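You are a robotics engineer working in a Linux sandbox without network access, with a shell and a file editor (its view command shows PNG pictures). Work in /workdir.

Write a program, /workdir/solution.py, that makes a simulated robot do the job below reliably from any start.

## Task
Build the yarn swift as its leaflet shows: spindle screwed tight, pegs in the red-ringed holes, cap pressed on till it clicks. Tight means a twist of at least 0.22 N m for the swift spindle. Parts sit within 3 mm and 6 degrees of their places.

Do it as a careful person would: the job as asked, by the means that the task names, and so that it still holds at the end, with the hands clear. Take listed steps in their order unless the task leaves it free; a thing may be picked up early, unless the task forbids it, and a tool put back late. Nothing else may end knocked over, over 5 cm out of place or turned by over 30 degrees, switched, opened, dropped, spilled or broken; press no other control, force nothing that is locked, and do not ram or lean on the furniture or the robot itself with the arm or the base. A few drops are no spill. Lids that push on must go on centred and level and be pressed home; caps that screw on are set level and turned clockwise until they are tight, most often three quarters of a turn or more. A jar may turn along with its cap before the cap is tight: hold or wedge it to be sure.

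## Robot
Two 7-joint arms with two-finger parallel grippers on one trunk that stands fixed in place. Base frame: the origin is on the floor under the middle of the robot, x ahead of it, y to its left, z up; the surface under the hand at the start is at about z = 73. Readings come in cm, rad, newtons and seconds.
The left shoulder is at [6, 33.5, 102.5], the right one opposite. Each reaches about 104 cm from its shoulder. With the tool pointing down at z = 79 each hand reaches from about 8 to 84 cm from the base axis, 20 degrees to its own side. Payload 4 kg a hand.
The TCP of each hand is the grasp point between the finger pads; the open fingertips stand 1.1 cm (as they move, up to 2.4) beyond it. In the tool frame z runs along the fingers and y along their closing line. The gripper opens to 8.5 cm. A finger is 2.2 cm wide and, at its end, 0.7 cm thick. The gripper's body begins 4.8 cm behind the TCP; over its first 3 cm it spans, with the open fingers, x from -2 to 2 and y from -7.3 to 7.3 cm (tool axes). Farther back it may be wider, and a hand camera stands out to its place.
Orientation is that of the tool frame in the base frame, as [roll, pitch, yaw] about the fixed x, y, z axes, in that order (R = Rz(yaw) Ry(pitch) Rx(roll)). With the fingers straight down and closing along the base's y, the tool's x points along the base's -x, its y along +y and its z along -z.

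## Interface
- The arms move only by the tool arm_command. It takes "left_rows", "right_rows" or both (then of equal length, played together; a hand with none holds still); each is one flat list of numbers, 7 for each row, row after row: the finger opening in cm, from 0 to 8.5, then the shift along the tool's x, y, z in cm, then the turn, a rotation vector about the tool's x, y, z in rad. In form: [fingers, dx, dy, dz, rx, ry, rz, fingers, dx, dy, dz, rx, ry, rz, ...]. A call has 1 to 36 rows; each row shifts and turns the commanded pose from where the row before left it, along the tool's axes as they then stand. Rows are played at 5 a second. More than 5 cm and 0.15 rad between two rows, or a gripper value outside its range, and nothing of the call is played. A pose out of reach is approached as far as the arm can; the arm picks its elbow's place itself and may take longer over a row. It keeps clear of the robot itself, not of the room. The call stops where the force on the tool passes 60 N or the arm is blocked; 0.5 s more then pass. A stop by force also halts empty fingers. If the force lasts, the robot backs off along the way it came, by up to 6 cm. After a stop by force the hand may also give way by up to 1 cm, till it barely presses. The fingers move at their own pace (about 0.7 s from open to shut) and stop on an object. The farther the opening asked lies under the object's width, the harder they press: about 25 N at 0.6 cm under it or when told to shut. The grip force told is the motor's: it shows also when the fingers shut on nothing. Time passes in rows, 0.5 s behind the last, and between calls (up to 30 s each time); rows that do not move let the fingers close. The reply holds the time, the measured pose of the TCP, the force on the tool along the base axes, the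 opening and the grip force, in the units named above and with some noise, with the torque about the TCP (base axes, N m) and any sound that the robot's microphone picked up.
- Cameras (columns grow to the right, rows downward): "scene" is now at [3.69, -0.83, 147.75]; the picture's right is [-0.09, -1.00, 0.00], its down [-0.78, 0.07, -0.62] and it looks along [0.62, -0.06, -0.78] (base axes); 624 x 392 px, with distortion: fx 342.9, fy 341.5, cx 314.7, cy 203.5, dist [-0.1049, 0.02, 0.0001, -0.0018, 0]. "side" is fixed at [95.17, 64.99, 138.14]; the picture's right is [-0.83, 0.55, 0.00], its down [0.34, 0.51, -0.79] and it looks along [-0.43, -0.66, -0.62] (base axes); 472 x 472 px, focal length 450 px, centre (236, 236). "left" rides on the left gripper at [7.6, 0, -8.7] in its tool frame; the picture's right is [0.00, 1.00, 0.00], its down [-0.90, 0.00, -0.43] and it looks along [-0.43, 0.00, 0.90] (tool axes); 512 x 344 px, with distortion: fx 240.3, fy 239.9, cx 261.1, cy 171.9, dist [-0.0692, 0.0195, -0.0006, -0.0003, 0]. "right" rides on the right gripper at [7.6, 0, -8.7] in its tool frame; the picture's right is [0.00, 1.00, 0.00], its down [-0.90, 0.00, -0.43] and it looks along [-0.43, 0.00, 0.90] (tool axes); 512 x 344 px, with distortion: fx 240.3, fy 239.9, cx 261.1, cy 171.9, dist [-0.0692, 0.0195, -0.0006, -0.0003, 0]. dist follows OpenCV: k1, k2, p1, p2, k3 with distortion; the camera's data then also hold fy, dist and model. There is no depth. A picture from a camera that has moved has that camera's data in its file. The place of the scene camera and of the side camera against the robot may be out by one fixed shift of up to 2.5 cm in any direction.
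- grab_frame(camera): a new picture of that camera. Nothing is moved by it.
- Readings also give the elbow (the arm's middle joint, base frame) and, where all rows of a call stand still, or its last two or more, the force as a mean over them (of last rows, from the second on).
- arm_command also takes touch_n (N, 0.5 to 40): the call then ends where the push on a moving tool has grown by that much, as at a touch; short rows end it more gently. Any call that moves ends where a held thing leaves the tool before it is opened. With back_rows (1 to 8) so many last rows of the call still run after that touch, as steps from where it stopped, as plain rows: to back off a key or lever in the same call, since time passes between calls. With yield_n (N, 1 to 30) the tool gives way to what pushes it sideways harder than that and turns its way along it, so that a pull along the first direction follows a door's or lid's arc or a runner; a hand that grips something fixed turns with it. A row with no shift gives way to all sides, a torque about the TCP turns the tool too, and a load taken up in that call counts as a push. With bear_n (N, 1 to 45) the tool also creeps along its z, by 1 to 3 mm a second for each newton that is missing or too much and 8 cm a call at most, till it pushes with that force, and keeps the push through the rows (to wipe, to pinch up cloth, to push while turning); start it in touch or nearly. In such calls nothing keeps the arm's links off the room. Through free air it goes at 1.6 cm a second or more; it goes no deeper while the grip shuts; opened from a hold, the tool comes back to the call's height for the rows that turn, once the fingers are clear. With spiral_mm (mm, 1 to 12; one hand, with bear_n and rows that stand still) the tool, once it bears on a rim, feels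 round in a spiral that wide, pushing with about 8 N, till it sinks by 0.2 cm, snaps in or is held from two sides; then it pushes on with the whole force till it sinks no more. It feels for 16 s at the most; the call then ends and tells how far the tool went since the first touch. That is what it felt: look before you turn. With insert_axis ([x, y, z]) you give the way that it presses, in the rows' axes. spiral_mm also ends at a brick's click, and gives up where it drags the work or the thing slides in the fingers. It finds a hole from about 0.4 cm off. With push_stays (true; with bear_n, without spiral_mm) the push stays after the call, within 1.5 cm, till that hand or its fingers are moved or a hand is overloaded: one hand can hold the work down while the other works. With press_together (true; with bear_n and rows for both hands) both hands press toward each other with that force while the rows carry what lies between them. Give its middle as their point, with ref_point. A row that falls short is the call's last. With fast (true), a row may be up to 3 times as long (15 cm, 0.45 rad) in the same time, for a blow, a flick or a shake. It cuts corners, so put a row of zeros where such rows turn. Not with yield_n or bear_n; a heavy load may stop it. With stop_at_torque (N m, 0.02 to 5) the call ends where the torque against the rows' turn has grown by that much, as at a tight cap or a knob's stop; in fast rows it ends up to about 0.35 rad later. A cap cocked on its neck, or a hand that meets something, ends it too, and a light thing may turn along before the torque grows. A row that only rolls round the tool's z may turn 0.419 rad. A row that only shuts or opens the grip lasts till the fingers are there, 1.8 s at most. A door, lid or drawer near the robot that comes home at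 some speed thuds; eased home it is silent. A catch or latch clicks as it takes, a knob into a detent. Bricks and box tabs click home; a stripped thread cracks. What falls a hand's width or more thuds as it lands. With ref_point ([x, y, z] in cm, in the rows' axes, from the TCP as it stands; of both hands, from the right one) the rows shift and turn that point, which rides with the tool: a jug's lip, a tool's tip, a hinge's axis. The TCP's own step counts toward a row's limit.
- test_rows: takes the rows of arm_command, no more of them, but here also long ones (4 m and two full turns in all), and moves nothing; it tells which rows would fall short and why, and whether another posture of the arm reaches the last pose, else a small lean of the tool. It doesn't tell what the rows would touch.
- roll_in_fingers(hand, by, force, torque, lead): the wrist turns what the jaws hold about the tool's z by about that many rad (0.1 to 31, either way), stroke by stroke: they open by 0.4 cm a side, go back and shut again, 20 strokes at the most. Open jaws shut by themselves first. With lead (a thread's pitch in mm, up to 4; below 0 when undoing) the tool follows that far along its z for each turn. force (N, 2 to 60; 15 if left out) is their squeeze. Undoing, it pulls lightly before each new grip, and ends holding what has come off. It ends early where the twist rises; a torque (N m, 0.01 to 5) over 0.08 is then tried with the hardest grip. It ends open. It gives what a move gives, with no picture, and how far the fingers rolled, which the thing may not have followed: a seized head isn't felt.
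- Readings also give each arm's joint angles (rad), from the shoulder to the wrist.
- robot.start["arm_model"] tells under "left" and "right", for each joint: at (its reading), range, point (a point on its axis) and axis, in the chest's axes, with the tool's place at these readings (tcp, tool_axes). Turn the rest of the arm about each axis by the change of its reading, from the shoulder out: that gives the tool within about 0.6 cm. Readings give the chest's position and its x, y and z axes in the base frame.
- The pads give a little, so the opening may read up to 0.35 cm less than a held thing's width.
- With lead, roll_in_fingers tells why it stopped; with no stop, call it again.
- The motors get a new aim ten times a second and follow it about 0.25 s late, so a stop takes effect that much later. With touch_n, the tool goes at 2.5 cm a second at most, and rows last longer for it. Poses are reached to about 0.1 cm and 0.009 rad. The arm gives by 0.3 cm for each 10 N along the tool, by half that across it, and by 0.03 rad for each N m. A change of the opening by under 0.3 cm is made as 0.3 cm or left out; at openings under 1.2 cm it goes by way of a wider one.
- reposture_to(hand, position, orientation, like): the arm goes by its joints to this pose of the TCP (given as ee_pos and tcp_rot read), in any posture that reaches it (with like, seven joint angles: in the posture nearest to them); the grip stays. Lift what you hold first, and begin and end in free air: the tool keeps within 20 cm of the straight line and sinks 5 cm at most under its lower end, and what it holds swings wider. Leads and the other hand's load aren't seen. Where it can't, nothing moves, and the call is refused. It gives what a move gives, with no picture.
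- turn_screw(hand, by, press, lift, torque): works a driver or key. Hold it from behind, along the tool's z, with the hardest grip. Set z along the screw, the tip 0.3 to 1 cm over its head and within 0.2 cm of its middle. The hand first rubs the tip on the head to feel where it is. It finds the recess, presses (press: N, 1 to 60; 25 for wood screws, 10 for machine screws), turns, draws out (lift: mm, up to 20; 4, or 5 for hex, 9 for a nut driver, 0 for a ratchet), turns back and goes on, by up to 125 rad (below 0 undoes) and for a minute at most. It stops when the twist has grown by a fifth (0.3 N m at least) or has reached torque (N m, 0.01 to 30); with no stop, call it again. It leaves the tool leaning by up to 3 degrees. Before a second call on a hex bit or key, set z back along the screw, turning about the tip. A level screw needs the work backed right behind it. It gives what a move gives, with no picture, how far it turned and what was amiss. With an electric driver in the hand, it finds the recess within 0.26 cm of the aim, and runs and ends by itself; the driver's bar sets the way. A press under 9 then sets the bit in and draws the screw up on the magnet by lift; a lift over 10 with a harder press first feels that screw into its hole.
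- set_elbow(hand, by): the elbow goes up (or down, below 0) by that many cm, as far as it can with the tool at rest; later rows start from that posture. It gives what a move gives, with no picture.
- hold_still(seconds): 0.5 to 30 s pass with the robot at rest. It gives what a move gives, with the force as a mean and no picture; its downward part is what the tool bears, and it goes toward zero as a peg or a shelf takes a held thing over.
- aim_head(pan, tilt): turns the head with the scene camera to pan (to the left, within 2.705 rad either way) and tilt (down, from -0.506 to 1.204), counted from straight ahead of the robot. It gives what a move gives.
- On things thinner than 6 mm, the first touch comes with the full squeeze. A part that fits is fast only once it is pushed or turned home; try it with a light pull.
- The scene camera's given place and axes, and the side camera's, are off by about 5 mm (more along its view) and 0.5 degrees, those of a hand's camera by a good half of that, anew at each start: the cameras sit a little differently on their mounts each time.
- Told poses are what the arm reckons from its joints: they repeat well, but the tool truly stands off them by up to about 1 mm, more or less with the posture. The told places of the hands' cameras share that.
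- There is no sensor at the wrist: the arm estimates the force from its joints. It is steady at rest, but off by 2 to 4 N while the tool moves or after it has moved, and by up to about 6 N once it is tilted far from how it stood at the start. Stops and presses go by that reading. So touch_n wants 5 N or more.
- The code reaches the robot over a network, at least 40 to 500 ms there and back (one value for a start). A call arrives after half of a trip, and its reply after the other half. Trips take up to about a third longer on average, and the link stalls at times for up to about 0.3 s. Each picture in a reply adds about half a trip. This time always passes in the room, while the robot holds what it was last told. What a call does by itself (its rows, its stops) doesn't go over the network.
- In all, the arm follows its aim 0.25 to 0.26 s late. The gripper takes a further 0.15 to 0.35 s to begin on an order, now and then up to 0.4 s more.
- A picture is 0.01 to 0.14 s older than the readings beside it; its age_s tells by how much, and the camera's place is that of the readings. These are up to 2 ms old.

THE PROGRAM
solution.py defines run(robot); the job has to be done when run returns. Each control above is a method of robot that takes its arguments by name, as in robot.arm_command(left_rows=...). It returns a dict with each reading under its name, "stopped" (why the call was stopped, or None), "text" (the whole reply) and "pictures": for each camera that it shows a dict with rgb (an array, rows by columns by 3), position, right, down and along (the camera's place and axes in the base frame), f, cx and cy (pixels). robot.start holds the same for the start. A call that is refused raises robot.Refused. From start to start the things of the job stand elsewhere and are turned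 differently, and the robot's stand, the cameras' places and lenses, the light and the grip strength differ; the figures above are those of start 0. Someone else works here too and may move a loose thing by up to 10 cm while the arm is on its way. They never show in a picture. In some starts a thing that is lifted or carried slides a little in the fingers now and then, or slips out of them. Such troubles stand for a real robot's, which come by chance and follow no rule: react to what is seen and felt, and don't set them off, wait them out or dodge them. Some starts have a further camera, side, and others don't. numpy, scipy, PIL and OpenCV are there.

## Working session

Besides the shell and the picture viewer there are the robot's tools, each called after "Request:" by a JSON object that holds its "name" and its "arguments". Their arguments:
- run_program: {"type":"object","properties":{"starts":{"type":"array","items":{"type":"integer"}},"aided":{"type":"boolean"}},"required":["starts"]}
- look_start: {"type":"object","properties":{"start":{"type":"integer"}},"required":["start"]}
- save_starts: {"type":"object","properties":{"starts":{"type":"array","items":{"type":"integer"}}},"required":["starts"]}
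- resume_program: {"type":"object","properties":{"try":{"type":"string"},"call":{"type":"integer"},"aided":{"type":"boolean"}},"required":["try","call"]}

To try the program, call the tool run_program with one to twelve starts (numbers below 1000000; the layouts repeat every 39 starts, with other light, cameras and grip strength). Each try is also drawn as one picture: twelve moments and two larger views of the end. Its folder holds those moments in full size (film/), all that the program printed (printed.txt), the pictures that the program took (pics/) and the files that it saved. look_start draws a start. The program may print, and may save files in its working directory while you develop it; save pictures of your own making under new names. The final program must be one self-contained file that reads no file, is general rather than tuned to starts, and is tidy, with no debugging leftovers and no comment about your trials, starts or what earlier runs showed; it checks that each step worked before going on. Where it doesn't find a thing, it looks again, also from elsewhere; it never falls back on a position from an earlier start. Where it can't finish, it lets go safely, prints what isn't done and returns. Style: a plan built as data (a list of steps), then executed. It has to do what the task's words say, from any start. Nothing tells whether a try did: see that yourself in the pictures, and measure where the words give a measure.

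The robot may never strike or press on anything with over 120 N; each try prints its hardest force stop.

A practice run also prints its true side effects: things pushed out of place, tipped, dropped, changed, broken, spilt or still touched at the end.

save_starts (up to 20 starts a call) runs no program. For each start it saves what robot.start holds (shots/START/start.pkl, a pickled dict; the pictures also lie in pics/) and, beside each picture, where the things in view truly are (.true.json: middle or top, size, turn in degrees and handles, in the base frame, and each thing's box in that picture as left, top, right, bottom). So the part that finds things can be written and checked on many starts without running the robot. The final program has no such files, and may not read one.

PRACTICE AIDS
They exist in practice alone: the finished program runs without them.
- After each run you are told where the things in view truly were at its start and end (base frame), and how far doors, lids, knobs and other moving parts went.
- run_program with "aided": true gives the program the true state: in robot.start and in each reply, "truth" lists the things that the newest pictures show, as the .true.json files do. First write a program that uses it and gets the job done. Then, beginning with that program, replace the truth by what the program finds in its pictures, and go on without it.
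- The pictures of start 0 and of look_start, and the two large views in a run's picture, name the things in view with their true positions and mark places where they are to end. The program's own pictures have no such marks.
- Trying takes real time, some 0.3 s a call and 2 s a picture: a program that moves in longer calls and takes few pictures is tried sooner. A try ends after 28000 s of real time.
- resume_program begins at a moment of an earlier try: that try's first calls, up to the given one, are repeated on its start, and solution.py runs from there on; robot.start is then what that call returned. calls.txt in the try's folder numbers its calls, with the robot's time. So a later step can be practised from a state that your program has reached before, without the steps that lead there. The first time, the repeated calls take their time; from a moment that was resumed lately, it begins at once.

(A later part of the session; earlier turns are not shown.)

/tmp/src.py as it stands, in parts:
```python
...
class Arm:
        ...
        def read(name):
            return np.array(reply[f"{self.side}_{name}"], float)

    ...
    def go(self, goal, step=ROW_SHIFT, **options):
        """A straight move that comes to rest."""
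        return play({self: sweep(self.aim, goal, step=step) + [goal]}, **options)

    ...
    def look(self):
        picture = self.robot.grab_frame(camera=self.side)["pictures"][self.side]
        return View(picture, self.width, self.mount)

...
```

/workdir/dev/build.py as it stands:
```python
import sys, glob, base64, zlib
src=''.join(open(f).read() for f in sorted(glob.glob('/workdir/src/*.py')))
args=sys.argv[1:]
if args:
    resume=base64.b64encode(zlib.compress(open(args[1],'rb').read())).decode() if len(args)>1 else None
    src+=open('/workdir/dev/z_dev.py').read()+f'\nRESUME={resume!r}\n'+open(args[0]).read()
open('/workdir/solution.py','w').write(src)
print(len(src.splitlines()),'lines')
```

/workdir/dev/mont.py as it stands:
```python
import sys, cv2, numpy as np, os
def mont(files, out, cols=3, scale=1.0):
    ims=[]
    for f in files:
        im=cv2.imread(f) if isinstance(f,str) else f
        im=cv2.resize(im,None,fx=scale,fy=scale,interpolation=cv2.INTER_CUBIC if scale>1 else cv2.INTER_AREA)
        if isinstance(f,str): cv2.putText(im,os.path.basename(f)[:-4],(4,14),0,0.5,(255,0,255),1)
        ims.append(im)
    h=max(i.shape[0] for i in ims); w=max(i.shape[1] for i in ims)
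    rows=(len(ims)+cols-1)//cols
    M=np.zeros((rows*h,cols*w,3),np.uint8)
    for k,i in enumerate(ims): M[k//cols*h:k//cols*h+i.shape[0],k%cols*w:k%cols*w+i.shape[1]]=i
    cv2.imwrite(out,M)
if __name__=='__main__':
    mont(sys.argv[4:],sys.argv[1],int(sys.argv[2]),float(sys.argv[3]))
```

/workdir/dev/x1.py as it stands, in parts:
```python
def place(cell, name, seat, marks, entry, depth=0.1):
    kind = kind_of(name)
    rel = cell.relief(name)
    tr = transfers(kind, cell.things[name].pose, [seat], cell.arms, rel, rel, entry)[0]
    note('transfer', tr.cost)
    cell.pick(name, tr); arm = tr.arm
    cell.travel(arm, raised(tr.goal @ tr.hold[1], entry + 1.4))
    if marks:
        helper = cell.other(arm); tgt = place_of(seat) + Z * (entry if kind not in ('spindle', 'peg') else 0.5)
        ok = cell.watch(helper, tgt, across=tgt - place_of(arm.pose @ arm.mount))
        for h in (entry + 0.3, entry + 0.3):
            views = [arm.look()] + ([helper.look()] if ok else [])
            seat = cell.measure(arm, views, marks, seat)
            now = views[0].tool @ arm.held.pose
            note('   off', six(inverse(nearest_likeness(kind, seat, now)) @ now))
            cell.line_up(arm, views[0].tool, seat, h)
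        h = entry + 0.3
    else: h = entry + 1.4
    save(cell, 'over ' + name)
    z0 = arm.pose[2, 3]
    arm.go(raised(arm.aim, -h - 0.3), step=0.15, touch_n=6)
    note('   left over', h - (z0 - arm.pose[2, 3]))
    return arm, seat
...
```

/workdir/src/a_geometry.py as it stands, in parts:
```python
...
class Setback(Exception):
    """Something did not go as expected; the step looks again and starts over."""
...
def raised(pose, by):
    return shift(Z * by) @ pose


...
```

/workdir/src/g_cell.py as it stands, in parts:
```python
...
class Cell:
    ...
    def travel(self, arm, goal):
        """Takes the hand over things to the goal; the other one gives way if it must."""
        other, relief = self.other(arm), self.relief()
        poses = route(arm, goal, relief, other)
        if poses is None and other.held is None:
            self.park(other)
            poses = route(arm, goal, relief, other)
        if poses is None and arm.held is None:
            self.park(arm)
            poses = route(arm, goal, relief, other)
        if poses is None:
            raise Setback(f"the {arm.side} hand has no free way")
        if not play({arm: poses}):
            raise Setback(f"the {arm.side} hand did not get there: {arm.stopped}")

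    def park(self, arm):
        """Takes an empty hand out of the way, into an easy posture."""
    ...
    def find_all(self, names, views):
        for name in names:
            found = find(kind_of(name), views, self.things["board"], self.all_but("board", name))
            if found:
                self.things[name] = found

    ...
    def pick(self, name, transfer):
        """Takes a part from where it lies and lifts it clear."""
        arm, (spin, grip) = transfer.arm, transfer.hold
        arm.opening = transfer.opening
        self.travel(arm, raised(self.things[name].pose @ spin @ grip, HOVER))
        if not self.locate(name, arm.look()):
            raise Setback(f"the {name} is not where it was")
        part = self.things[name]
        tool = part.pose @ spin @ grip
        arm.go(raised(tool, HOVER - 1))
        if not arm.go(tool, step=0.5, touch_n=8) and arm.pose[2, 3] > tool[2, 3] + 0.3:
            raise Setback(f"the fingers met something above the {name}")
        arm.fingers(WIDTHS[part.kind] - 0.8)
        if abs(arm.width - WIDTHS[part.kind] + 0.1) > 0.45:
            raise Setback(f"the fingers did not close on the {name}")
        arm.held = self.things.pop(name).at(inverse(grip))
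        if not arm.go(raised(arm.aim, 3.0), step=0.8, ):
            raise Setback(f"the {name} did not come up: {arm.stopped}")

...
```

Request:
{"name": "run_program", "arguments": {"starts": [0]}}

```text
start 0: the program ran to its end; ended at 36 s after 20 calls; force stops 0; side effects: none; picture: runs/006_start0/film.png
truly, at the start (base frame, cm): swift foot middle [64.9, 0.1, 74.9], turned -71.0 degrees; short cross bar middle [74.4, 18.9, 74.9], turned 92.0 degrees; white nylon washer middle [60.1, 31.4, 74.9], turned -89.0 degrees; dark swift arm middle [50.5, 18.1, 74.7], turned -89.0 degrees; pale swift arm middle [51.6, -25.9, 74.7], turned -89.0 degrees; skein peg middle [66.7, -28.5, 78.9], turned -89.0 degrees; skein peg middle [66.9, -37.5, 78.9], turned -89.0 degrees; skein peg middle [74.7, -28.3, 78.9], turned -89.0 degrees; skein peg middle [74.9, -37.3, 78.9], turned -89.0 degrees; swift spindle middle [72.6, 36.9, 76.0], turned 174.0 degrees; red spindle cap middle [61.2, -17.0, 75.2], turned -147.0 degrees; green work board middle [75.0, -3.3, 74.4], turned -89.0 degrees
truly, at the end (base frame, cm): swift foot middle [65.3, 0.1, 74.9], turned -72.0 degrees; short cross bar middle [74.4, 18.9, 74.9], turned 92.0 degrees; white nylon washer middle [60.1, 31.4, 74.9], turned -89.0 degrees; dark swift arm middle [50.5, 18.1, 74.7], turned -89.0 degrees; pale swift arm middle [51.6, -25.9, 74.7], turned -89.0 degrees; skein peg middle [66.7, -28.5, 78.9], turned -89.0 degrees; skein peg middle [66.9, -37.5, 78.9], turned -89.0 degrees; skein peg middle [74.7, -28.3, 78.9], turned -89.0 degrees; skein peg middle [74.9, -37.3, 78.9], turned -89.0 degrees; swift spindle middle [72.4, 36.6, 76.0], turned -115.0 degrees; red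 spindle cap middle [61.2, -17.0, 75.2], turned -147.0 degrees; green work board middle [75.0, -3.3, 74.4], turned -89.0 degrees; yarn swift leaflet middle [94.1, -2.8, 87.2], turned -89.0 degrees
setback the foot did not come up: stopped in row 5 (right hand): the held thing left the tool; the commanded pose is now the measured one
```

```bash
cd /workdir/runs/006_start0; ls . film; cat log.txt
```

```text
.:
calls.txt
film
film.png
fit001_0.jpg
log.txt
pics
pics.pkl
printed.txt
solution.py
state_14.pkl

film:
00_0s.png
01_0s.png
02_6s.png
03_6s.png
04_12s.png
05_12s.png
06_28s.png
07_28s.png
08_34s.png
09_34s.png
10_36s.png
11_36s.png
survey 
  #1 t1.5 arm_com l n2  p[51.9, 16.2, 106.87] w8.51 F[2.0, -1.1, -0.2] M[0.34, 0.19, -0.16]  
  #1 t1.5 arm_com r n2  p[43.95, -31.91, 106.91] w8.51 F[-0.5, 1.2, -0.8] M[-0.29, -0.13, -0.08]  
  #2 t4.8 repostu r n0 {'position': [46.0, -26.0, 106.9]} p[45.98, -26.01, 106.85] w8.51 F[0.0, 0.9, 0.1] M[-0.21, -0.08, -0.06] q[-0.3, 0.2, -0.6, 1.7, 0.2, 1.2, 2.4] 
  #3 t6.2 arm_com l n4  p[45.96, 25.98, 106.89] w8.51 F[-1.0, -2.6, 1.1] M[0.35, -0.15, 0.2]  
  #3 t6.2 arm_com r n4  p[46.0, -25.99, 106.98] w8.51 F[-0.8, 2.1, 1.0] M[-0.35, -0.07, -0.16]  
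  #4 look left pic0
  #5 look right pic1
  #6 t9.1 arm_com l n9  p[62.48, 18.6, 100.86] w8.51 F[1.9, -1.8, 1.0] M[0.32, 0.19, 0.11] q[0.1, 0.7, -0.2, 1.0, 0.1, 1.5, 1.4] 
  #6 t9.1 arm_com r n9  p[63.69, -25.45, 100.99] w8.51 F[-0.2, 1.7, 0.9] M[-0.34, 0.07, -0.07] q[-0.0, 0.7, -0.4, 1.0, 0.2, 1.5, 1.5] 
  #7 look left pic2
  #8 look right pic3
  #9 t12.3 arm_com l n12  p[56.44, 18.6, 98.94] w8.51 F[2.0, -0.9, 1.0] M[0.42, 0.42, 0.11] q[0.3, 0.4, 0.1, 1.5, -0.0, 1.0, 0.0] 
  #9 t12.3 arm_com r n12  p[57.64, -25.44, 98.99] w8.51 F[-1.2, 1.6, 1.0] M[-0.27, -0.17, -0.12] q[0.1, 0.4, -0.1, 1.5, 0.0, 1.0, 0.1] 
  #10 look left pic4
  #11 look right pic5
  #12 t15.0 arm_com l n10  p[58.49, 18.65, 90.89] w8.51 F[-0.3, -2.6, 0.6] M[0.49, -0.08, 0.06] q[0.2, 0.7, -0.2, 1.3, 0.1, 1.1, 1.0] 
  #12 t15.0 arm_com r n10  p[59.7, -25.47, 90.96] w8.51 F[-0.8, 0.4, 1.1] M[-0.15, -0.13, 0.04] q[-0.0, 0.7, -0.3, 1.4, 0.2, 1.1, 1.1] 
  #13 look left pic6
  #14 look right pic7
find_all  
find_all  
=== survey at call 14
      board      [75.206 -3.257 73.885] [0. 0. 1.] 1.5
      dark arm   [50.609 18.093 73.885] [-0.  0.  1.] 91.5
      pale arm   [ 51.72  -25.865  73.885] [ 0. -0.  1.] 91.4
      cross bar  [74.587 18.973 73.885] [-0. -0.  1.] 92.0
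      foot       [65.07   0.095 73.885] [-0.  0.  1.] 108.9
      peg 1      [ 66.776 -28.502  75.685] [0. 0. 1.] 1.7
      peg 2      [ 67.007 -37.505  75.685] [0. 0. 1.] -2.3
      peg 3      [ 74.816 -28.291  75.685] [0. 0. 1.] 0.2
      peg 4      [ 75.025 -37.286  75.685] [0. 0. 1.] 7.2
      washer     [60.227 31.353 74.685] [-0.  0.  1.] 1.0
      spindle    [74.934 36.006 75.935] [-0.899  0.437  0.   ] 144.2
      cap        [ 61.276 -17.041  73.885] [-0. -0.  1.] 0.4
transfer 0.0455038662134718
pick foot [right cost 0.0 open 5.6]
travel right 
  #15 t28.5 arm_com r n7  p[66.34, -3.28, 81.39] w5.59 F[0.8, 1.2, -0.5] M[-0.29, 0.09, -0.07]  
  #16 look right pic8
locate foot 
     fit1 locate [-0.025 -0.005  0.     0.     0.     0.001] foot:128/155
  #17 t29.6 arm_com r n2  p[66.39, -3.33, 80.54] w5.62 F[0.2, 0.6, 0.4] M[-0.11, -0.04, -0.05]  
  #18 t32.1 arm_com r n10 {'touch_n': 8} p[66.39, -3.32, 76.47] w5.59 F[-0.5, 0.7, 1.7] M[-0.17, -0.09, -0.22] q[0.3, 1.2, -0.4, 0.8, 0.4, 1.2, 1.3] 
     > right joints allow a turn about the tool's z of: [4.712, -1.92]
  #19 t34.1 arm_com r n1  p[66.39, -3.32, 76.5] w3.4 F[-0.3, 0.8, 2.1] M[-0.07, -0.02, -0.17]  
  #20 t35.6 arm_com r n5  p[66.39, -3.26, 79.52] w2.37 F[0.1, 1.9, -0.4] M[-0.29, -0.01, -0.05]  stopped in row 5 (right hand): the held thing left the tool; the commanded pose is now the measured one
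  SETBACK in pick: the foot did not come up: stopped in row 5 (right hand): the held thing left the tool; the commanded pose is now the measured one
```

View /workdir/runs/006_start0/film.png

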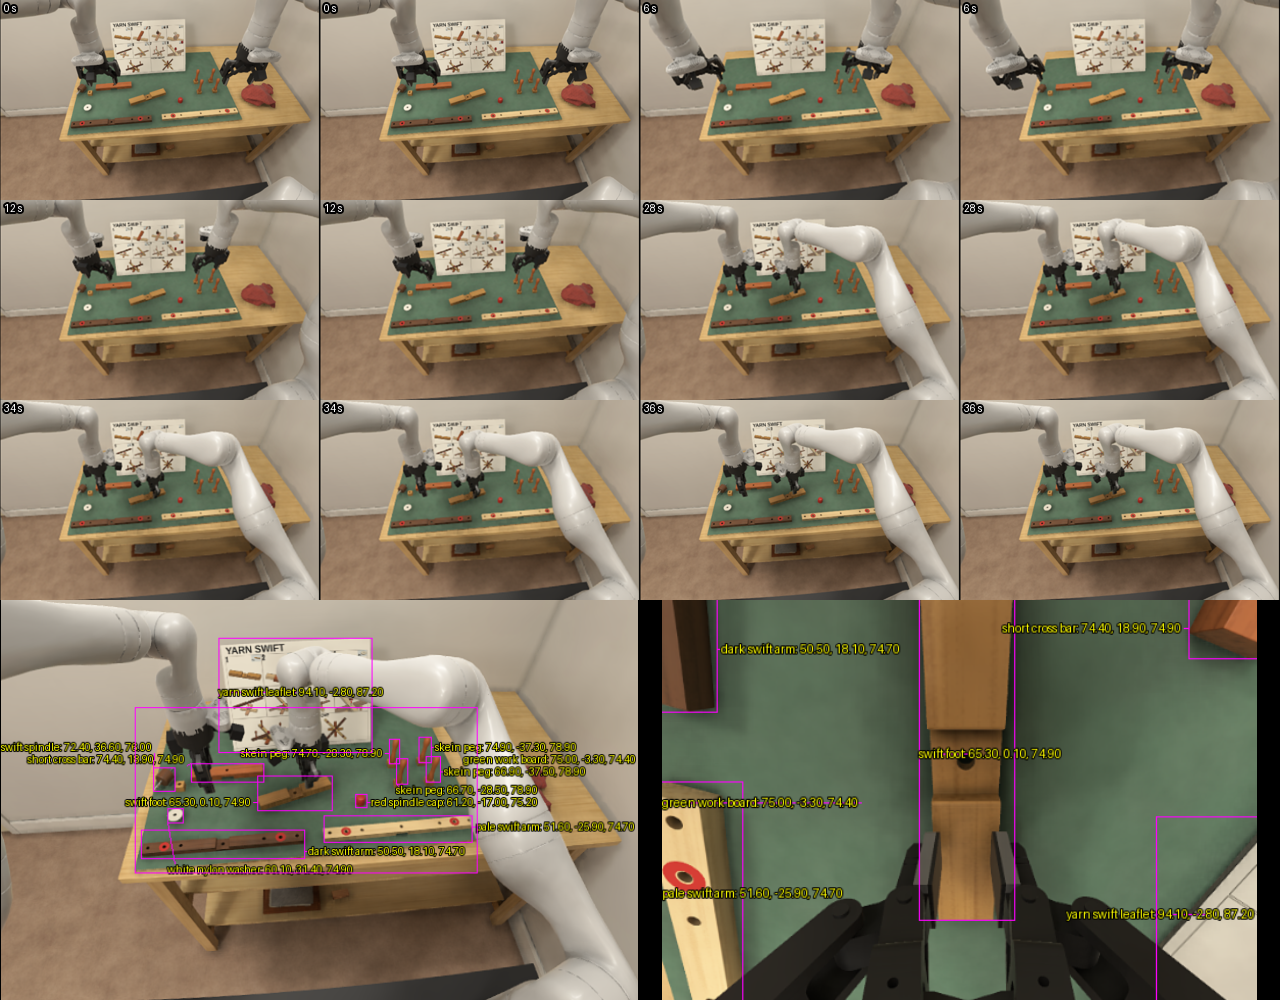

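```bash
cd /workdir; cat runs/006_start0/calls.txt | tail -8; cat > solution.py <<'E'
def run(robot):
    def show(r): print(r['time'],r['right_ee_pos'],r['right_width'],r['right_grasp_force'],r['right_wrist_force'],r['right_moment'],r['stopped'])
    show(robot.start)
    r=robot.arm_command(right_rows=[2.6,0,0,0,0,0,0]); show(r); print(r['text'])
    robot.grab_frame(camera='right')
    r=robot.hold_still(seconds=0.5); show(r)
    for k in range(3):
        r=robot.arm_command(right_rows=[2.6,0,0,-0.25,0,0,0]*4); show(r)
        robot.grab_frame(camera='right')
    r=robot.arm_command(right_rows=[0,0,0,0,0,0,0]); show(r)
    r=robot.hold_still(seconds=1); show(r)
E
```

```text
13 15.1 s grab_frame
14 15.2 s grab_frame
15 28.5 s arm_command
16 28.5 s grab_frame
17 29.6 s arm_command
18 32.1 s arm_command
19 34.1 s arm_command
20 35.6 s arm_command
```

Request:
{"name": "resume_program", "arguments": {"try": "006_start0", "call": 18}}

```text
start 0: the program ran to its end; ended at 43 s after 11 calls; force stops 0; side effects: none; picture: runs/007_start0/film.png
truly, at the start (base frame, cm): swift foot middle [64.9, 0.1, 74.9], turned -71.0 degrees; short cross bar middle [74.4, 18.9, 74.9], turned 92.0 degrees; white nylon washer middle [60.1, 31.4, 74.9], turned -89.0 degrees; dark swift arm middle [50.5, 18.1, 74.7], turned -89.0 degrees; pale swift arm middle [51.6, -25.9, 74.7], turned -89.0 degrees; skein peg middle [66.7, -28.5, 78.9], turned -89.0 degrees; skein peg middle [66.9, -37.5, 78.9], turned -89.0 degrees; skein peg middle [74.7, -28.3, 78.9], turned -89.0 degrees; skein peg middle [74.9, -37.3, 78.9], turned -89.0 degrees; swift spindle middle [72.6, 36.9, 76.0], turned 174.0 degrees; red spindle cap middle [61.2, -17.0, 75.2],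 turned -147.0 degrees; green work board middle [75.0, -3.3, 74.4], turned -89.0 degrees
truly, at the end (base frame, cm): swift foot middle [65.3, 0.1, 74.9], turned -71.0 degrees; short cross bar middle [74.4, 18.9, 74.9], turned 92.0 degrees; white nylon washer middle [60.1, 31.4, 74.9], turned -89.0 degrees; dark swift arm middle [50.5, 18.1, 74.7], turned -89.0 degrees; pale swift arm middle [51.6, -25.9, 74.7], turned -89.0 degrees; skein peg middle [66.7, -28.5, 78.9], turned -89.0 degrees; skein peg middle [66.9, -37.5, 78.9], turned -89.0 degrees; skein peg middle [74.7, -28.3, 78.9], turned -89.0 degrees; skein peg middle [74.9, -37.3, 78.9], turned -89.0 degrees; swift spindle middle [72.4, 36.6, 76.0], turned -115.0 degrees; red spindle cap middle [61.2, -17.0, 75.2], turned -147.0 degrees; green work board middle [75.0, -3.3, 74.4], turned -89.0 degrees; yarn swift leaflet middle [94.1, -2.8, 87.2], turned -89.0 degrees
32.1 [66.4, -3.34, 76.5] 5.59 0.1 [-0.5, 0.7, 1.7] [-0.17, -0.09, -0.22] None
34.1 [66.4, -3.34, 76.53] 3.4 24.7 [-0.3, 0.8, 2.1] [-0.07, -0.02, -0.17] None
time: 34.1
left_ee_pos: [58.45, 18.62, 90.92]
left_tcp_rot: [3.14, -0.002, -1.393]
left_wrist_force: [0.4, -2.1, 0.1]
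left_mean force: [0.39, -2.13, 0.1]
left_moment: [0.46, 0.01, 0.06]
left_width: 8.51
left_grasp_force: 0.1
left_joint angles: [0.173, 0.677, -0.161, 1.346, 0.11, 1.127, 1.045]
left_elbow: [32.0, 29.0, 135.29]
right_ee_pos: [66.4, -3.34, 76.53]
right_tcp_rot: [3.141, 0.002, 1.894]
right_wrist_force: [-0.3, 0.8, 2.1]
right_mean force: [-0.62, 0.85, 1.78]
right_moment: [-0.07, -0.02, -0.17]
right_width: 3.4
right_grasp_force: 24.7
right_joint angles: [0.34, 1.178, -0.353, 0.815, 0.353, 1.196, 1.281]
right_elbow: [42.79, -20.61, 118.78]
right joints allow a turn about the tool's z of: [4.712, -1.92]
chest position: [0.0, -0.0, 102.47]
chest axes: [[1.0, 0.0, 0.0], [0.0, 1.0, 0.0], [0.0, 0.0, 1.0]]
head pan, tilt: [-0.089, 0.901]
35.2 [66.4, -3.33, 76.53] 3.4 24.3 [-0.8, 0.7, 1.6] [-0.22, -0.16, -0.18] None
36.6 [66.33, -3.29, 77.49] 3.4 24.6 [-0.6, 1.1, 0.3] [-0.26, -0.09, -0.07] None
38.4 [66.4, -3.29, 78.47] 2.37 0.1 [-0.2, 0.8, 0.0] [-0.25, -0.02, -0.01] stopped in row 4 (right hand): the held thing left the tool; the commanded pose is now the measured one
39.8 [66.4, -3.33, 79.51] 2.59 0.0 [-0.3, 0.8, -0.6] [-0.14, 0.03, -0.13] None
41.0 [66.4, -3.33, 79.51] 0.0 20.0 [-0.4, 0.8, -0.9] [-0.14, 0.01, -0.13] None
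42.5 [66.4, -3.33, 79.51] 0.0 19.9 [-0.2, 1.0, -0.7] [-0.17, 0.04, -0.13] None
```

```bash
cd /workdir/runs; ls; cat 007*/printed.txt
```

```text
003_start0
004_start0
005_start0
005_start1
005_start10
005_start12
005_start14
005_start18
005_start22
005_start23
005_start3
005_start30
005_start38
005_start4
006_start0
007_start0
32.1 [66.4, -3.34, 76.5] 5.59 0.1 [-0.5, 0.7, 1.7] [-0.17, -0.09, -0.22] None
34.1 [66.4, -3.34, 76.53] 3.4 24.7 [-0.3, 0.8, 2.1] [-0.07, -0.02, -0.17] None
time: 34.1
left_ee_pos: [58.45, 18.62, 90.92]
left_tcp_rot: [3.14, -0.002, -1.393]
left_wrist_force: [0.4, -2.1, 0.1]
left_mean force: [0.39, -2.13, 0.1]
left_moment: [0.46, 0.01, 0.06]
left_width: 8.51
left_grasp_force: 0.1
left_joint angles: [0.173, 0.677, -0.161, 1.346, 0.11, 1.127, 1.045]
left_elbow: [32.0, 29.0, 135.29]
right_ee_pos: [66.4, -3.34, 76.53]
right_tcp_rot: [3.141, 0.002, 1.894]
right_wrist_force: [-0.3, 0.8, 2.1]
right_mean force: [-0.62, 0.85, 1.78]
right_moment: [-0.07, -0.02, -0.17]
right_width: 3.4
right_grasp_force: 24.7
right_joint angles: [0.34, 1.178, -0.353, 0.815, 0.353, 1.196, 1.281]
right_elbow: [42.79, -20.61, 118.78]
right joints allow a turn about the tool's z of: [4.712, -1.92]
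chest position: [0.0, -0.0, 102.47]
chest axes: [[1.0, 0.0, 0.0], [0.0, 1.0, 0.0], [0.0, 0.0, 1.0]]
head pan, tilt: [-0.089, 0.901]
35.2 [66.4, -3.33, 76.53] 3.4 24.3 [-0.8, 0.7, 1.6] [-0.22, -0.16, -0.18] None
36.6 [66.33, -3.29, 77.49] 3.4 24.6 [-0.6, 1.1, 0.3] [-0.26, -0.09, -0.07] None
38.4 [66.4, -3.29, 78.47] 2.37 0.1 [-0.2, 0.8, 0.0] [-0.25, -0.02, -0.01] stopped in row 4 (right hand): the held thing left the tool; the commanded pose is now the measured one
39.8 [66.4, -3.33, 79.51] 2.59 0.0 [-0.3, 0.8, -0.6] [-0.14, 0.03, -0.13] None
41.0 [66.4, -3.33, 79.51] 0.0 20.0 [-0.4, 0.8, -0.9] [-0.14, 0.01, -0.13] None
42.5 [66.4, -3.33, 79.51] 0.0 19.9 [-0.2, 1.0, -0.7] [-0.17, 0.04, -0.13] None
```

```bash
cd /workdir/runs/007_start0; ls pics; python3 /workdir/dev/mont.py /tmp/a.png 2 1.5 $(ls pics/*right.png | tail -4)
```

```text
025_right.json
025_right.png
028_right.json
028_right.png
030_right.json
030_right.png
033_right.json
033_right.png
```

View /tmp/a.png

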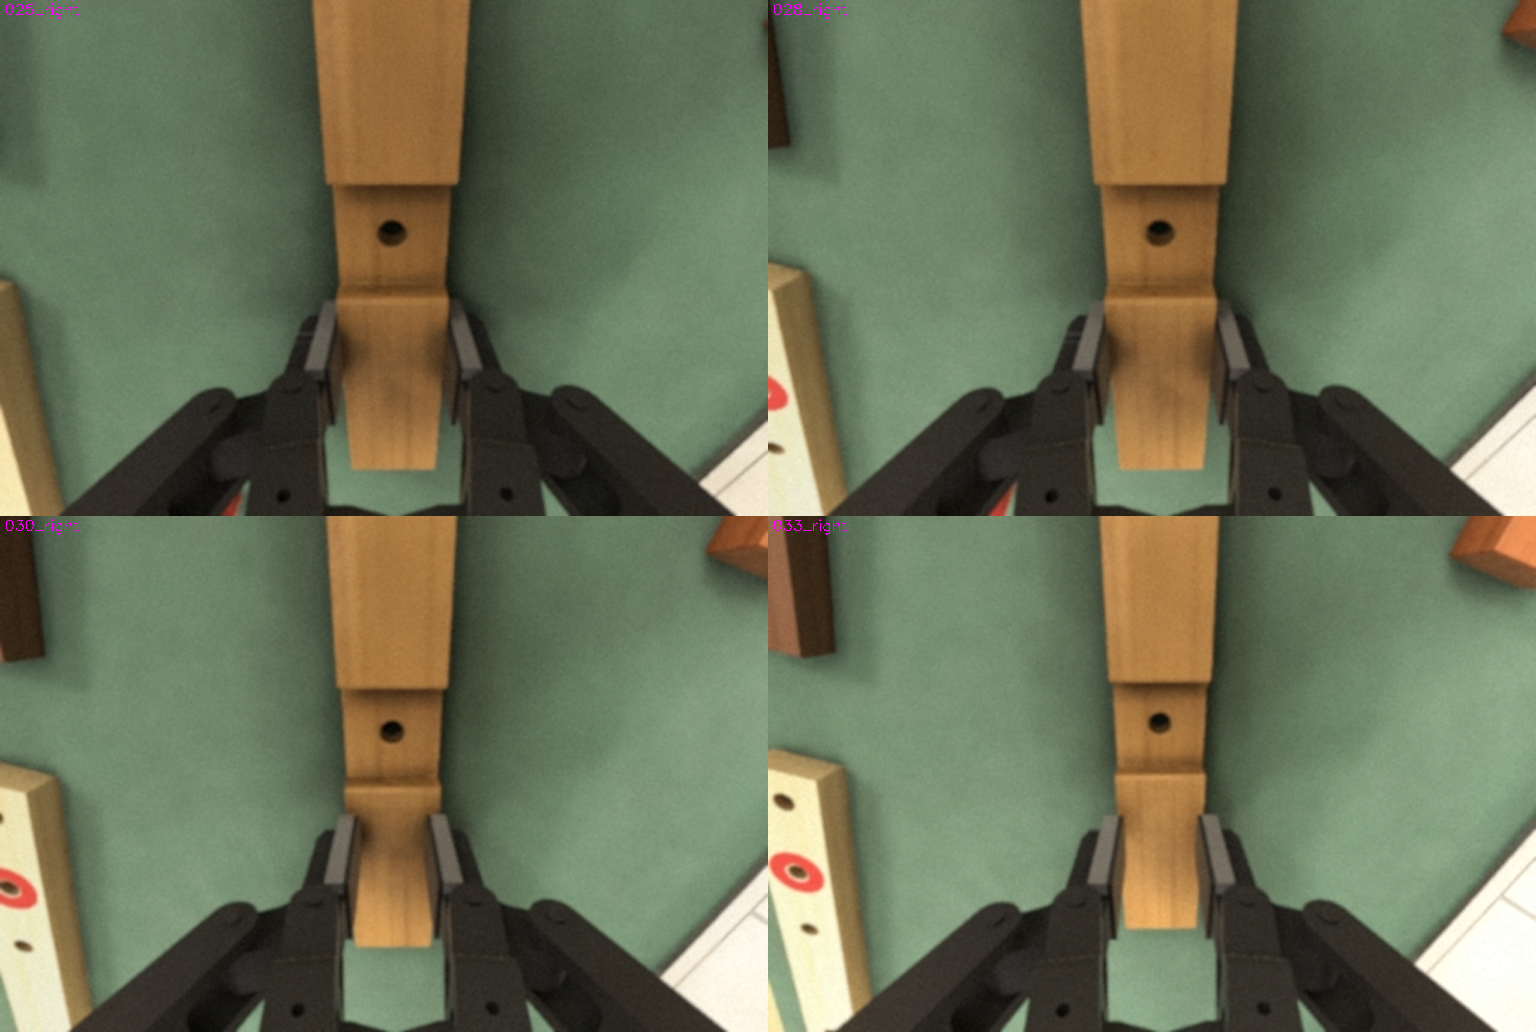

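```bash
cd /workdir; python3 - <<'E'
s=open('src/g_cell.py').read()
s=s.replace('''            raise Setback(f"the {arm.side} hand did not get there: {arm.stopped}")
''','''            raise Setback(f"the {arm.side} hand did not get there: {arm.stopped}")
        arm.aim = arm.pose
''').replace("step=0.8, )","step=0.8)")
open('src/g_cell.py','w').write(s)
s=open('dev/x1.py').read()
s=s.replace('''def place(cell, name, seat, marks, entry, depth=0.1):
''','''def place(cell, name, seat, marks, entry):
    for k in range(3):
        old = cell.things[name]
        try: return place1(cell, name, seat, marks, entry)
        except Setback as e:
            for a in cell.arms:
                if a.held:
                    a.held = None; a.opening = 8.5; a.go(raised(a.aim, 10))
                    cell.things[name] = old; cell.find_all([name], [a.look()])
    raise Setback('no')
def place1(cell, name, seat, marks, entry):
''')
open('dev/x1.py','w').write(s)
E
python3 dev/build.py dev/x1.py
```

```text
1459 lines
```

Request:
{"name": "run_program", "arguments": {"starts": [0,1]}}

```text
start 0: the program ran to its end; ended at 88 s after 55 calls; force stops 0; side effects: none; picture: runs/008_start0/film.png
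truly, at the start (base frame, cm): swift foot middle [64.9, 0.1, 74.9], turned -71.0 degrees; short cross bar middle [74.4, 18.9, 74.9], turned 92.0 degrees; white nylon washer middle [60.1, 31.4, 74.9], turned -89.0 degrees; dark swift arm middle [50.5, 18.1, 74.7], turned -89.0 degrees; pale swift arm middle [51.6, -25.9, 74.7], turned -89.0 degrees; skein peg middle [66.7, -28.5, 78.9], turned -89.0 degrees; skein peg middle [66.9, -37.5, 78.9], turned -89.0 degrees; skein peg middle [74.7, -28.3, 78.9], turned -89.0 degrees; skein peg middle [74.9, -37.3, 78.9], turned -89.0 degrees; swift spindle middle [72.6, 36.9, 76.0], turned 174.0 degrees; red spindle cap middle [61.2, -17.0, 75.2], turned -147.0 degrees; green work board middle [75.0, -3.3, 74.4], turned -89.0 degrees
truly, at the end (base frame, cm): swift foot middle [65.2, -3.5, 74.9], turned -88.0 degrees; short cross bar middle [65.2, -3.5, 74.9], turned -178.0 degrees; white nylon washer middle [60.1, 31.4, 74.9], turned -89.0 degrees; dark swift arm middle [50.5, 18.1, 74.7], turned -89.0 degrees; pale swift arm middle [51.6, -25.9, 74.7], turned -89.0 degrees; skein peg middle [66.7, -28.5, 78.9], turned -89.0 degrees; skein peg middle [66.9, -37.5, 78.9], turned -89.0 degrees; skein peg middle [74.7, -28.3, 78.9], turned -89.0 degrees; skein peg middle [74.9, -37.3, 78.9], turned -89.0 degrees; swift spindle middle [71.8, 35.3, 76.0], turned -115.0 degrees; red spindle cap middle [61.2, -17.0, 75.2], turned -147.0 degrees; green work board middle [75.0, -3.3, 74.4], turned -89.0 degrees; yarn swift leaflet middle [94.1, -2.8, 87.2], turned -89.0 degrees
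setback no

start 1: the program ran to its end; ended at 50 s after 26 calls; force stops 0; side effects: none; picture: runs/008_start1/film.png
truly, at the start (base frame, cm): swift foot middle [58.0, 9.1, 74.9], turned 73.0 degrees; short cross bar middle [57.2, 22.0, 74.9], turned 2.0 degrees; white nylon washer middle [50.5, 31.8, 74.9], turned -88.0 degrees; dark swift arm middle [40.8, 18.6, 74.7], turned -88.0 degrees; pale swift arm middle [42.0, -25.4, 74.7], turned -88.0 degrees; skein peg middle [57.0, -28.0, 78.9], turned -88.0 degrees; skein peg middle [57.3, -37.0, 78.9], turned -88.0 degrees; skein peg middle [65.0, -27.8, 78.9], turned -88.0 degrees; skein peg middle [65.3, -36.8, 78.9], turned -88.0 degrees; swift spindle middle [57.2, 32.8, 76.1], turned 146.0 degrees; red spindle cap middle [69.7, -12.5, 75.2], turned -104.0 degrees; green work board middle [65.4, -2.8, 74.4], turned -88.0 degrees; yarn swift leaflet middle [84.4, -2.3, 87.2], turned -88.0 degrees; red jumper middle [52.5, -62.4, 75.3], its own corners (two of the hem, then the upper outer ends) [[49.4, -56.2, 73.3], [61.4, -71.1, 73.3], [52.9, -69.6, 76.5], [49.7, -60.5, 73.1]], the middle of its top edge [58.8, -62.4, 73.4], 18% lying open
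truly, at the end (base frame, cm): swift foot middle [51.5, 8.5, 74.9], turned 83.0 degrees; short cross bar middle [57.2, 22.0, 74.9], turned 2.0 degrees; white nylon washer middle [50.5, 31.8, 74.9], turned -88.0 degrees; dark swift arm middle [40.8, 18.6, 74.7], turned -88.0 degrees; pale swift arm middle [42.0, -25.4, 74.7], turned -88.0 degrees; skein peg middle [57.0, -28.0, 78.9], turned -88.0 degrees; skein peg middle [57.3, -37.0, 78.9], turned -88.0 degrees; skein peg middle [65.0, -27.8, 78.9], turned -88.0 degrees; skein peg middle [65.3, -36.8, 78.9], turned -88.0 degrees; swift spindle middle [57.2, 32.8, 76.1], turned 147.0 degrees; red spindle cap middle [69.7, -12.5, 75.2], turned -104.0 degrees; green work board middle [65.4, -2.8, 74.4], turned -88.0 degrees; yarn swift leaflet middle [84.4, -2.3, 87.2], turned -88.0 degrees; red jumper middle [52.5, -62.4, 75.3], its own corners (two of the hem, then the upper outer ends) [[49.4, -56.2, 73.3], [61.4, -71.1, 73.3], [52.9, -69.6, 76.5], [49.7, -60.5, 73.1]], the middle of its top edge [58.8, -62.4, 73.4], 18% lying open
setback no
```

```bash
cd /workdir/runs; sed -n '/=== survey/,$p' 008_start0/log.txt | cut -c1-260
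```

```text
=== survey at call 14
      board      [75.209 -3.272 73.888] [ 0. -0.  1.] 1.5
      dark arm   [50.608 18.077 73.888] [-0.  0.  1.] 91.5
      pale arm   [ 51.734 -25.893  73.888] [ 0. -0.  1.] 91.4
      cross bar  [74.582 18.956 73.888] [-0. -0.  1.] 92.1
      foot       [65.073  0.065 73.888] [-0.  0.  1.] 109.0
      peg 1      [ 66.763 -28.498  75.688] [ 0. -0.  1.] 1.8
      peg 2      [ 67.017 -37.492  75.688] [ 0. -0.  1.] 1.3
      peg 3      [ 74.813 -28.292  75.688] [ 0. -0.  1.] 5.4
      peg 4      [ 75.037 -37.291  75.688] [ 0. -0.  1.] 7.4
      washer     [60.228 31.326 74.688] [-0.  0.  1.] 1.4
      spindle    [74.876 35.898 75.938] [-0.896  0.444  0.   ] 151.8
      cap        [ 61.278 -17.057  73.888] [-0. -0.  1.] 0.4
transfer 0.04507628941294483
pick foot [right cost 0.0 open 5.6]
travel right 
  #15 t28.7 arm_com r n7  p[66.14, -3.19, 81.32] w5.62 F[-0.3, 1.0, 0.1] M[-0.29, 0.0, -0.05]  
  #16 look right pic8
locate foot 
     fit1 locate [-0.058  0.005  0.     0.     0.     0.001] foot:133/158
  #17 t29.8 arm_com r n2  p[66.16, -3.17, 80.46] w5.62 F[0.3, 0.7, 0.9] M[-0.19, 0.07, -0.13]  
  #18 t32.4 arm_com r n10 {'touch_n': 8} p[66.11, -3.14, 76.45] w5.62 F[-0.2, 1.2, 1.2] M[-0.19, -0.05, -0.16] q[0.3, 1.2, -0.3, 0.8, 0.3, 1.2, 1.3] 
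     > right joints allow a turn about the tool's z of: [4.887, -1.92]
  #19 t34.4 arm_com r n1  p[66.09, -3.13, 76.45] w3.4 F[-0.8, 1.4, 0.9] M[-0.24, -0.09, -0.11]  
  #20 t36.0 arm_com r n5  p[66.08, -3.19, 79.5] w3.4 F[0.2, 1.6, -1.5] M[-0.32, -0.01, -0.05]  
travel right 
  #21 t37.4 arm_com r n4  p[65.34, -7.0, 77.91] w3.4 F[0.2, 1.1, -0.8] M[-0.2, 0.04, -0.05]  
=== over foot at call 21
      board      [75.209 -3.272 73.888] [ 0. -0.  1.] 1.5
      dark arm   [50.608 18.077 73.888] [-0.  0.  1.] 91.5
      pale arm   [ 51.734 -25.893  73.888] [ 0. -0.  1.] 91.4
      cross bar  [74.582 18.956 73.888] [-0. -0.  1.] 92.1
      peg 1      [ 66.763 -28.498  75.688] [ 0. -0.  1.] 1.8
      peg 2      [ 67.017 -37.492  75.688] [ 0. -0.  1.] 1.3
      peg 3      [ 74.813 -28.292  75.688] [ 0. -0.  1.] 5.4
      peg 4      [ 75.037 -37.291  75.688] [ 0. -0.  1.] 7.4
      washer     [60.228 31.326 74.688] [-0.  0.  1.] 1.4
      spindle    [74.876 35.898 75.938] [-0.896  0.444  0.   ] 151.8
      cap        [ 61.278 -17.057  73.888] [-0. -0.  1.] 0.4
  #22 t40.5 arm_com r n13 {'touch_n': 6} p[65.33, -6.96, 76.47] w3.4 F[-1.2, 0.4, 3.7] M[-0.23, 0.02, -0.06] q[0.3, 1.1, -0.3, 1.0, 0.3, 1.1, 1.0] 
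     > right joints allow a turn about the tool's z of: [4.712, -2.269]
   left over -0.039999999999997815
let_go right foot
  #23 t42.1 arm_com r n1  p[65.33, -6.96, 76.47] w4.44 F[0.2, 0.5, 0.8] M[-0.1, 0.11, -0.05]  
  #24 t43.8 arm_com r n6  p[65.31, -6.99, 81.23] w4.44 F[-1.1, 2.1, -0.1] M[-0.29, -0.17, -0.24]  
  #25 look right pic9
locate foot 
     fit2 locate [0.084 0.08  0.    0.    0.    0.003] foot:128/156
=== foot at call 25
      board      [75.209 -3.272 73.888] [ 0. -0.  1.] 1.5
      dark arm   [50.608 18.077 73.888] [-0.  0.  1.] 91.5
      pale arm   [ 51.734 -25.893  73.888] [ 0. -0.  1.] 91.4
      cross bar  [74.582 18.956 73.888] [-0. -0.  1.] 92.1
      peg 1      [ 66.763 -28.498  75.688] [ 0. -0.  1.] 1.8
      peg 2      [ 67.017 -37.492  75.688] [ 0. -0.  1.] 1.3
      peg 3      [ 74.813 -28.292  75.688] [ 0. -0.  1.] 5.4
      peg 4      [ 75.037 -37.291  75.688] [ 0. -0.  1.] 7.4
      washer     [60.228 31.326 74.688] [-0.  0.  1.] 1.4
      spindle    [74.876 35.898 75.938] [-0.896  0.444  0.   ] 151.8
      cap        [ 61.278 -17.057  73.888] [-0. -0.  1.] 0.4
      foot       [65.321 -3.486 73.92 ] [-0.004  0.002  1.   ] -88.1
transfer 1.1439470406545176
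pick cross bar [left cost 1.1 open 5.6]
travel left 
  #26 t46.6 arm_com l n6  p[74.41, 23.34, 81.49] w5.62 F[-1.2, -0.4, -1.6] M[0.07, -0.09, -0.09]  
  #27 look left pic10
locate cross bar 
     fit3 locate [-0.036  0.046 -0.    -0.    -0.    -0.001] cros:107/112
  #28 t47.7 arm_com l n2  p[74.35, 23.36, 80.39] w5.62 F[0.5, -2.7, -0.6] M[0.5, 0.11, -0.05]  
  #29 t50.2 arm_com l n10 {'touch_n': 8} p[74.32, 23.43, 76.47] w5.62 F[1.2, 0.1, 0.7] M[0.0, 0.12, 0.15] q[0.1, 1.2, -0.2, 0.7, 0.2, 1.3, 1.3] 
     > left joints allow a turn about the tool's z of: [1.92, -4.712]
  #30 t51.9 arm_com l n1  p[74.32, 23.38, 76.48] w3.4 F[1.1, 0.1, 0.7] M[0.0, 0.11, 0.11]  
  #31 t53.5 arm_com l n5  p[74.36, 23.34, 79.45] w3.4 F[1.8, 0.8, -2.2] M[0.13, 0.17, -0.11]  
travel left 
park right
  #32 t57.3 arm_com r n13  p[35.73, -43.86, 99.89] w4.44 F[0.0, 2.7, -0.2] M[-0.49, -0.01, -0.2] q[-0.5, 0.1, -0.2, 1.9, 0.0, 1.1, 1.4] 
  #33 t60.2 repostu r n0 {'position': [36.0, -44.0, 99.8880037195018]} p[35.98, -43.99, 99.86] w4.44 F[0.5, 1.4, 0.1] M[-0.28, 0.13, -0.17] q[-1.2, 0.2, -1.0, 1.9, 0.2, 1.1, 1.2] 
  #34 t64.2 arm_com l n17  p[60.77, -3.63, 78.86] w3.4 F[0.6, -1.2, -1.8] M[0.33, 0.08, -0.05] q[0.6, 1.1, 0.1, 0.9, -0.1, 1.2, -0.5] 
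watch right 
  #35 t69.3 arm_com r n21  p[65.32, -15.7, 90.84] w8.51 F[-0.3, 4.4, -0.5] M[-0.42, 0.06, -0.09] q[-0.3, 1.0, -0.4, 1.2, -0.6, 1.1, -1.2] 
  #36 look left pic11
  #37 look right pic12
measure left   
     fit4 measure [ 0.01   0.003  0.053  0.003  0.003 -0.002] [-0.051 -0.103 -0.036 -0.    -0.     0.003] [-0.012 -0.024 -0.013 -0.001  0.001  0.002] cros:81/96 foot:71/95 cros:130/146 foot:118/139
   off [ 0.008 -0.144  2.328 -0.005  0.004 -0.008]
line_up left   
  #38 t70.8 arm_com l n3  p[60.76, -3.76, 77.81] w3.4 F[-0.6, -2.3, 0.3] M[0.45, -0.11, 0.1]  
  #39 t71.8 arm_com l n2  p[60.8, -3.78, 77.84] w3.4 F[-0.4, -1.1, -0.1] M[0.24, -0.18, 0.07]  
  #40 t72.7 arm_com l n2  p[60.8, -3.78, 77.87] w3.4 F[-0.3, -1.1, -0.1] M[0.27, -0.17, 0.06]  
  #41 look left pic13
  #42 look right pic14
measure left   
     fit5 measure [-0.014 -0.002  0.016  0.002 -0.002  0.001] [-0.006  0.081 -0.066  0.     0.     0.003] [-0.03   0.015 -0.033 -0.001  0.001  0.001] cros:85/96 foot:91/110 cros:129/145 foot:103/133
   off [-0.016  0.082  1.442  0.001 -0.001 -0.002]
line_up left   
  #43 t74.0 arm_com l n2  p[60.79, -3.76, 77.7] w3.4 F[0.3, -1.2, 1.1] M[0.28, -0.14, 0.04]  
  #44 t75.0 arm_com l n2  p[60.81, -3.7, 77.79] w3.4 F[0.3, -2.5, 0.6] M[0.59, -0.11, -0.04]  
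  #45 t75.9 arm_com l n2  p[60.79, -3.7, 77.64] w3.4 F[0.1, -2.4, 1.3] M[0.51, -0.21, -0.03]  
=== over cross bar at call 45
      board      [75.209 -3.272 73.888] [ 0. -0.  1.] 1.5
      dark arm   [50.608 18.077 73.888] [-0.  0.  1.] 91.5
      pale arm   [ 51.734 -25.893  73.888] [ 0. -0.  1.] 91.4
      peg 1      [ 66.763 -28.498  75.688] [ 0. -0.  1.] 1.8
      peg 2      [ 67.017 -37.492  75.688] [ 0. -0.  1.] 1.3
      peg 3      [ 74.813 -28.292  75.688] [ 0. -0.  1.] 5.4
      peg 4      [ 75.037 -37.291  75.688] [ 0. -0.  1.] 7.4
      washer     [60.228 31.326 74.688] [-0.  0.  1.] 1.4
      spindle    [74.876 35.898 75.938] [-0.896  0.444  0.   ] 151.8
      cap        [ 61.278 -17.057  73.888] [-0. -0.  1.] 0.4
      foot       [65.264 -3.51  73.819] [-0.004  0.002  1.   ] -87.8
  #46 t78.8 arm_com l n12 {'touch_n': 6} p[60.77, -3.7, 76.47] w3.4 F[0.5, -1.8, 2.8] M[0.54, 0.06, 0.06] q[0.6, 1.1, 0.1, 0.9, -0.1, 1.1, -0.5] stopped in row 12 (left hand): the force on the tool changed by as much as was asked; the commanded pose now lies o
     > left joints allow a turn about the tool's z of: [4.014, -2.793] | stopped in row 12 (left hand): the force on the tool changed by as much as was asked; the commanded pose now lies on the row's line, as far along as the tool got
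   left over 0.12999999999999834
let_go left cross bar
  #47 t79.9 arm_com l n1  p[60.76, -3.69, 76.46] w4.44 F[0.8, -1.3, 2.3] M[0.44, 0.03, 0.06]  
  #48 t81.7 arm_com l n6  p[60.77, -3.71, 81.44] w4.44 F[0.7, -1.9, 1.3] M[0.23, 0.08, -0.06]  
  #49 look left pic15
locate cross bar 
     fit6 locate [-0.056 -0.017  0.    -0.     0.    -0.005] cros:100/112
=== cross at call 49
      board      [75.209 -3.272 73.888] [ 0. -0.  1.] 1.5
      dark arm   [50.608 18.077 73.888] [-0.  0.  1.] 91.5
      pale arm   [ 51.734 -25.893  73.888] [ 0. -0.  1.] 91.4
      peg 1      [ 66.763 -28.498  75.688] [ 0. -0.  1.] 1.8
      peg 2      [ 67.017 -37.492  75.688] [ 0. -0.  1.] 1.3
      peg 3      [ 74.813 -28.292  75.688] [ 0. -0.  1.] 5.4
      peg 4      [ 75.037 -37.291  75.688] [ 0. -0.  1.] 7.4
      washer     [60.228 31.326 74.688] [-0.  0.  1.] 1.4
      spindle    [74.876 35.898 75.938] [-0.896  0.444  0.   ] 151.8
      cap        [ 61.278 -17.057  73.888] [-0. -0.  1.] 0.4
      foot       [65.264 -3.51  73.819] [-0.004  0.002  1.   ] -87.8
      cross bar  [65.208 -3.527 73.819] [-0.004  0.002  1.   ] 2.0
transfer 5.639487437215798
pick spindle [left cost 5.6 open 5.2]
travel left 
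  #50 t85.0 arm_com l n11  p[72.32, 37.13, 81.82] w5.25 F[-0.6, -0.8, 1.2] M[0.32, 0.16, 0.07] q[-0.7, 1.0, -0.7, 1.7, 0.3, 0.0, 0.6] 
  #51 look left pic16
locate spindle 
     fit7 locate [ 0.253  0.568 -0.     0.     0.     0.002] spin:13/133
  SETBACK in pick: the spindle is not where it was
transfer 5.626187275875546
pick spindle [left cost 5.6 open 5.2]
travel left 
  #52 t86.2 arm_com l n2  p[72.33, 37.15, 81.84] w5.25 F[1.2, -1.8, 1.3] M[0.4, 0.3, -0.08]  
  #53 look left pic17
locate spindle 
     fit8 locate [ 0.282  0.572 -0.     0.     0.     0.003] spin:22/136
  SETBACK in pick: the spindle is not where it was
transfer 5.626387275875546
pick spindle [left cost 5.6 open 5.2]
travel left 
  #54 t87.5 arm_com l n2  p[72.3, 37.21, 81.77] w5.25 F[-0.5, -1.0, -0.3] M[0.24, 0.07, 0.0]  
  #55 look left pic18
locate spindle 
     fit9 locate [ 0.252  0.557 -0.     0.     0.     0.006] spin:19/136
  SETBACK in pick: the spindle is not where it was
```

```bash
cd /workdir/runs/008_start0; python3 /workdir/dev/mont.py /tmp/a.png 2 0.8 fit005_0.jpg fit005_1.jpg fit007_0.jpg fit009_0.jpg; sed -n '/=== survey/,$p' ../008_start1/log.txt | cut -c1-200 | head -50
```

```text
=== survey at call 14
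      board      [65.491 -2.765 73.841] [0. 0. 1.] 1.6
      dark arm   [40.871 18.62  73.841] [-0. -0.  1.] 91.5
      pale arm   [ 42.08  -25.427  73.841] [0. 0. 1.] 91.6
      cross bar  [57.286 22.036 73.841] [0. 0. 1.] 1.5
      foot       [58.03   9.152 73.841] [-0. -0.  1.] 73.2
      peg 1      [ 57.162 -28.074  75.641] [0. 0. 1.] -0.0
      peg 2      [ 57.403 -37.054  75.641] [ 0. -0.  1.] -3.5
      peg 3      [ 65.184 -27.854  75.641] [ 0. -0.  1.] -2.1
      peg 4      [ 65.398 -36.841  75.641] [0. 0. 1.] 5.6
      washer     [50.516 31.875 74.641] [-0.  0.  1.] 3.1
      spindle    [55.265 34.404 75.891] [ 0.8   -0.599  0.   ] -22.0
      cap        [ 69.825 -12.457  73.841] [-0. -0.  1.] -1.4
transfer 0.08473581816796018
pick foot [left cost 0.1 open 5.6]
travel left 
  #15 t33.8 arm_com l n5  p[58.93, 12.34, 81.38] w5.66 F[0.3, 0.0, 1.8] M[-0.11, 0.03, -0.04]  
  #16 look left pic8
locate foot 
     fit1 locate [ 0.015  0.004 -0.    -0.     0.    -0.002] foot:142/156
  #17 t35.6 arm_com l n2  p[59.04, 12.45, 80.37] w5.66 F[1.0, 1.2, 1.9] M[-0.3, 0.18, 0.01]  
  #18 t38.5 arm_com l n10 {'touch_n': 8} p[59.09, 12.49, 76.42] w5.66 F[0.7, -0.5, 0.2] M[0.12, 0.13, 0.08] q[0.2, 1.0, -0.4, 1.4, 0.4, 0.9, 1.2] 
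     > left joints allow a turn about the tool's z of: [2.269, -5.236]
  #19 t40.4 arm_com l n1  p[59.09, 12.48, 76.46] w3.39 F[1.0, -0.4, 0.5] M[0.12, 0.13, 0.06]  
  #20 t42.0 arm_com l n5  p[59.12, 12.41, 79.48] w2.38 F[1.1, -0.3, 0.0] M[0.1, 0.1, 0.06]  stopped in row 5 (left hand): the held thing left the tool; the commanded pose is now the measured one
  SETBACK in pick: the foot did not come up: stopped in row 5 (left hand): the held thing left the tool; the commanded pose is now the measured one
  #21 t43.6 arm_com l n4  p[59.11, 12.45, 89.47] w8.46 F[0.1, 1.3, 0.0] M[-0.23, 0.01, 0.13]  
  #22 look left pic9
find_all  
transfer 0.08453366642729089
pick foot [left cost 0.1 open 5.6]
travel left 
  #23 t46.9 arm_com l n3  p[59.08, 12.26, 81.35] w5.62 F[0.6, -1.4, 0.7] M[0.16, -0.07, 0.01]  
  #24 look left pic10
locate foot 
     fit2 locate [-0.162  0.039 -0.    -0.     0.     0.022] foot:8/156
  SETBACK in pick: the foot is not where it was
transfer 0.08243366642729089
pick foot [left cost 0.1 open 5.6]
travel left 
  #25 t49.6 arm_com l n2  p[59.07, 12.3, 81.36] w5.62 F[0.4, -1.7, 1.3] M[0.26, -0.06, 0.05]  
  #26 look left pic11
locate foot 
     fit3 locate [-0.174 -0.383 -0.    -0.    -0.     0.021] foot:6/156
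  SETBACK in pick: the foot is not where it was
```

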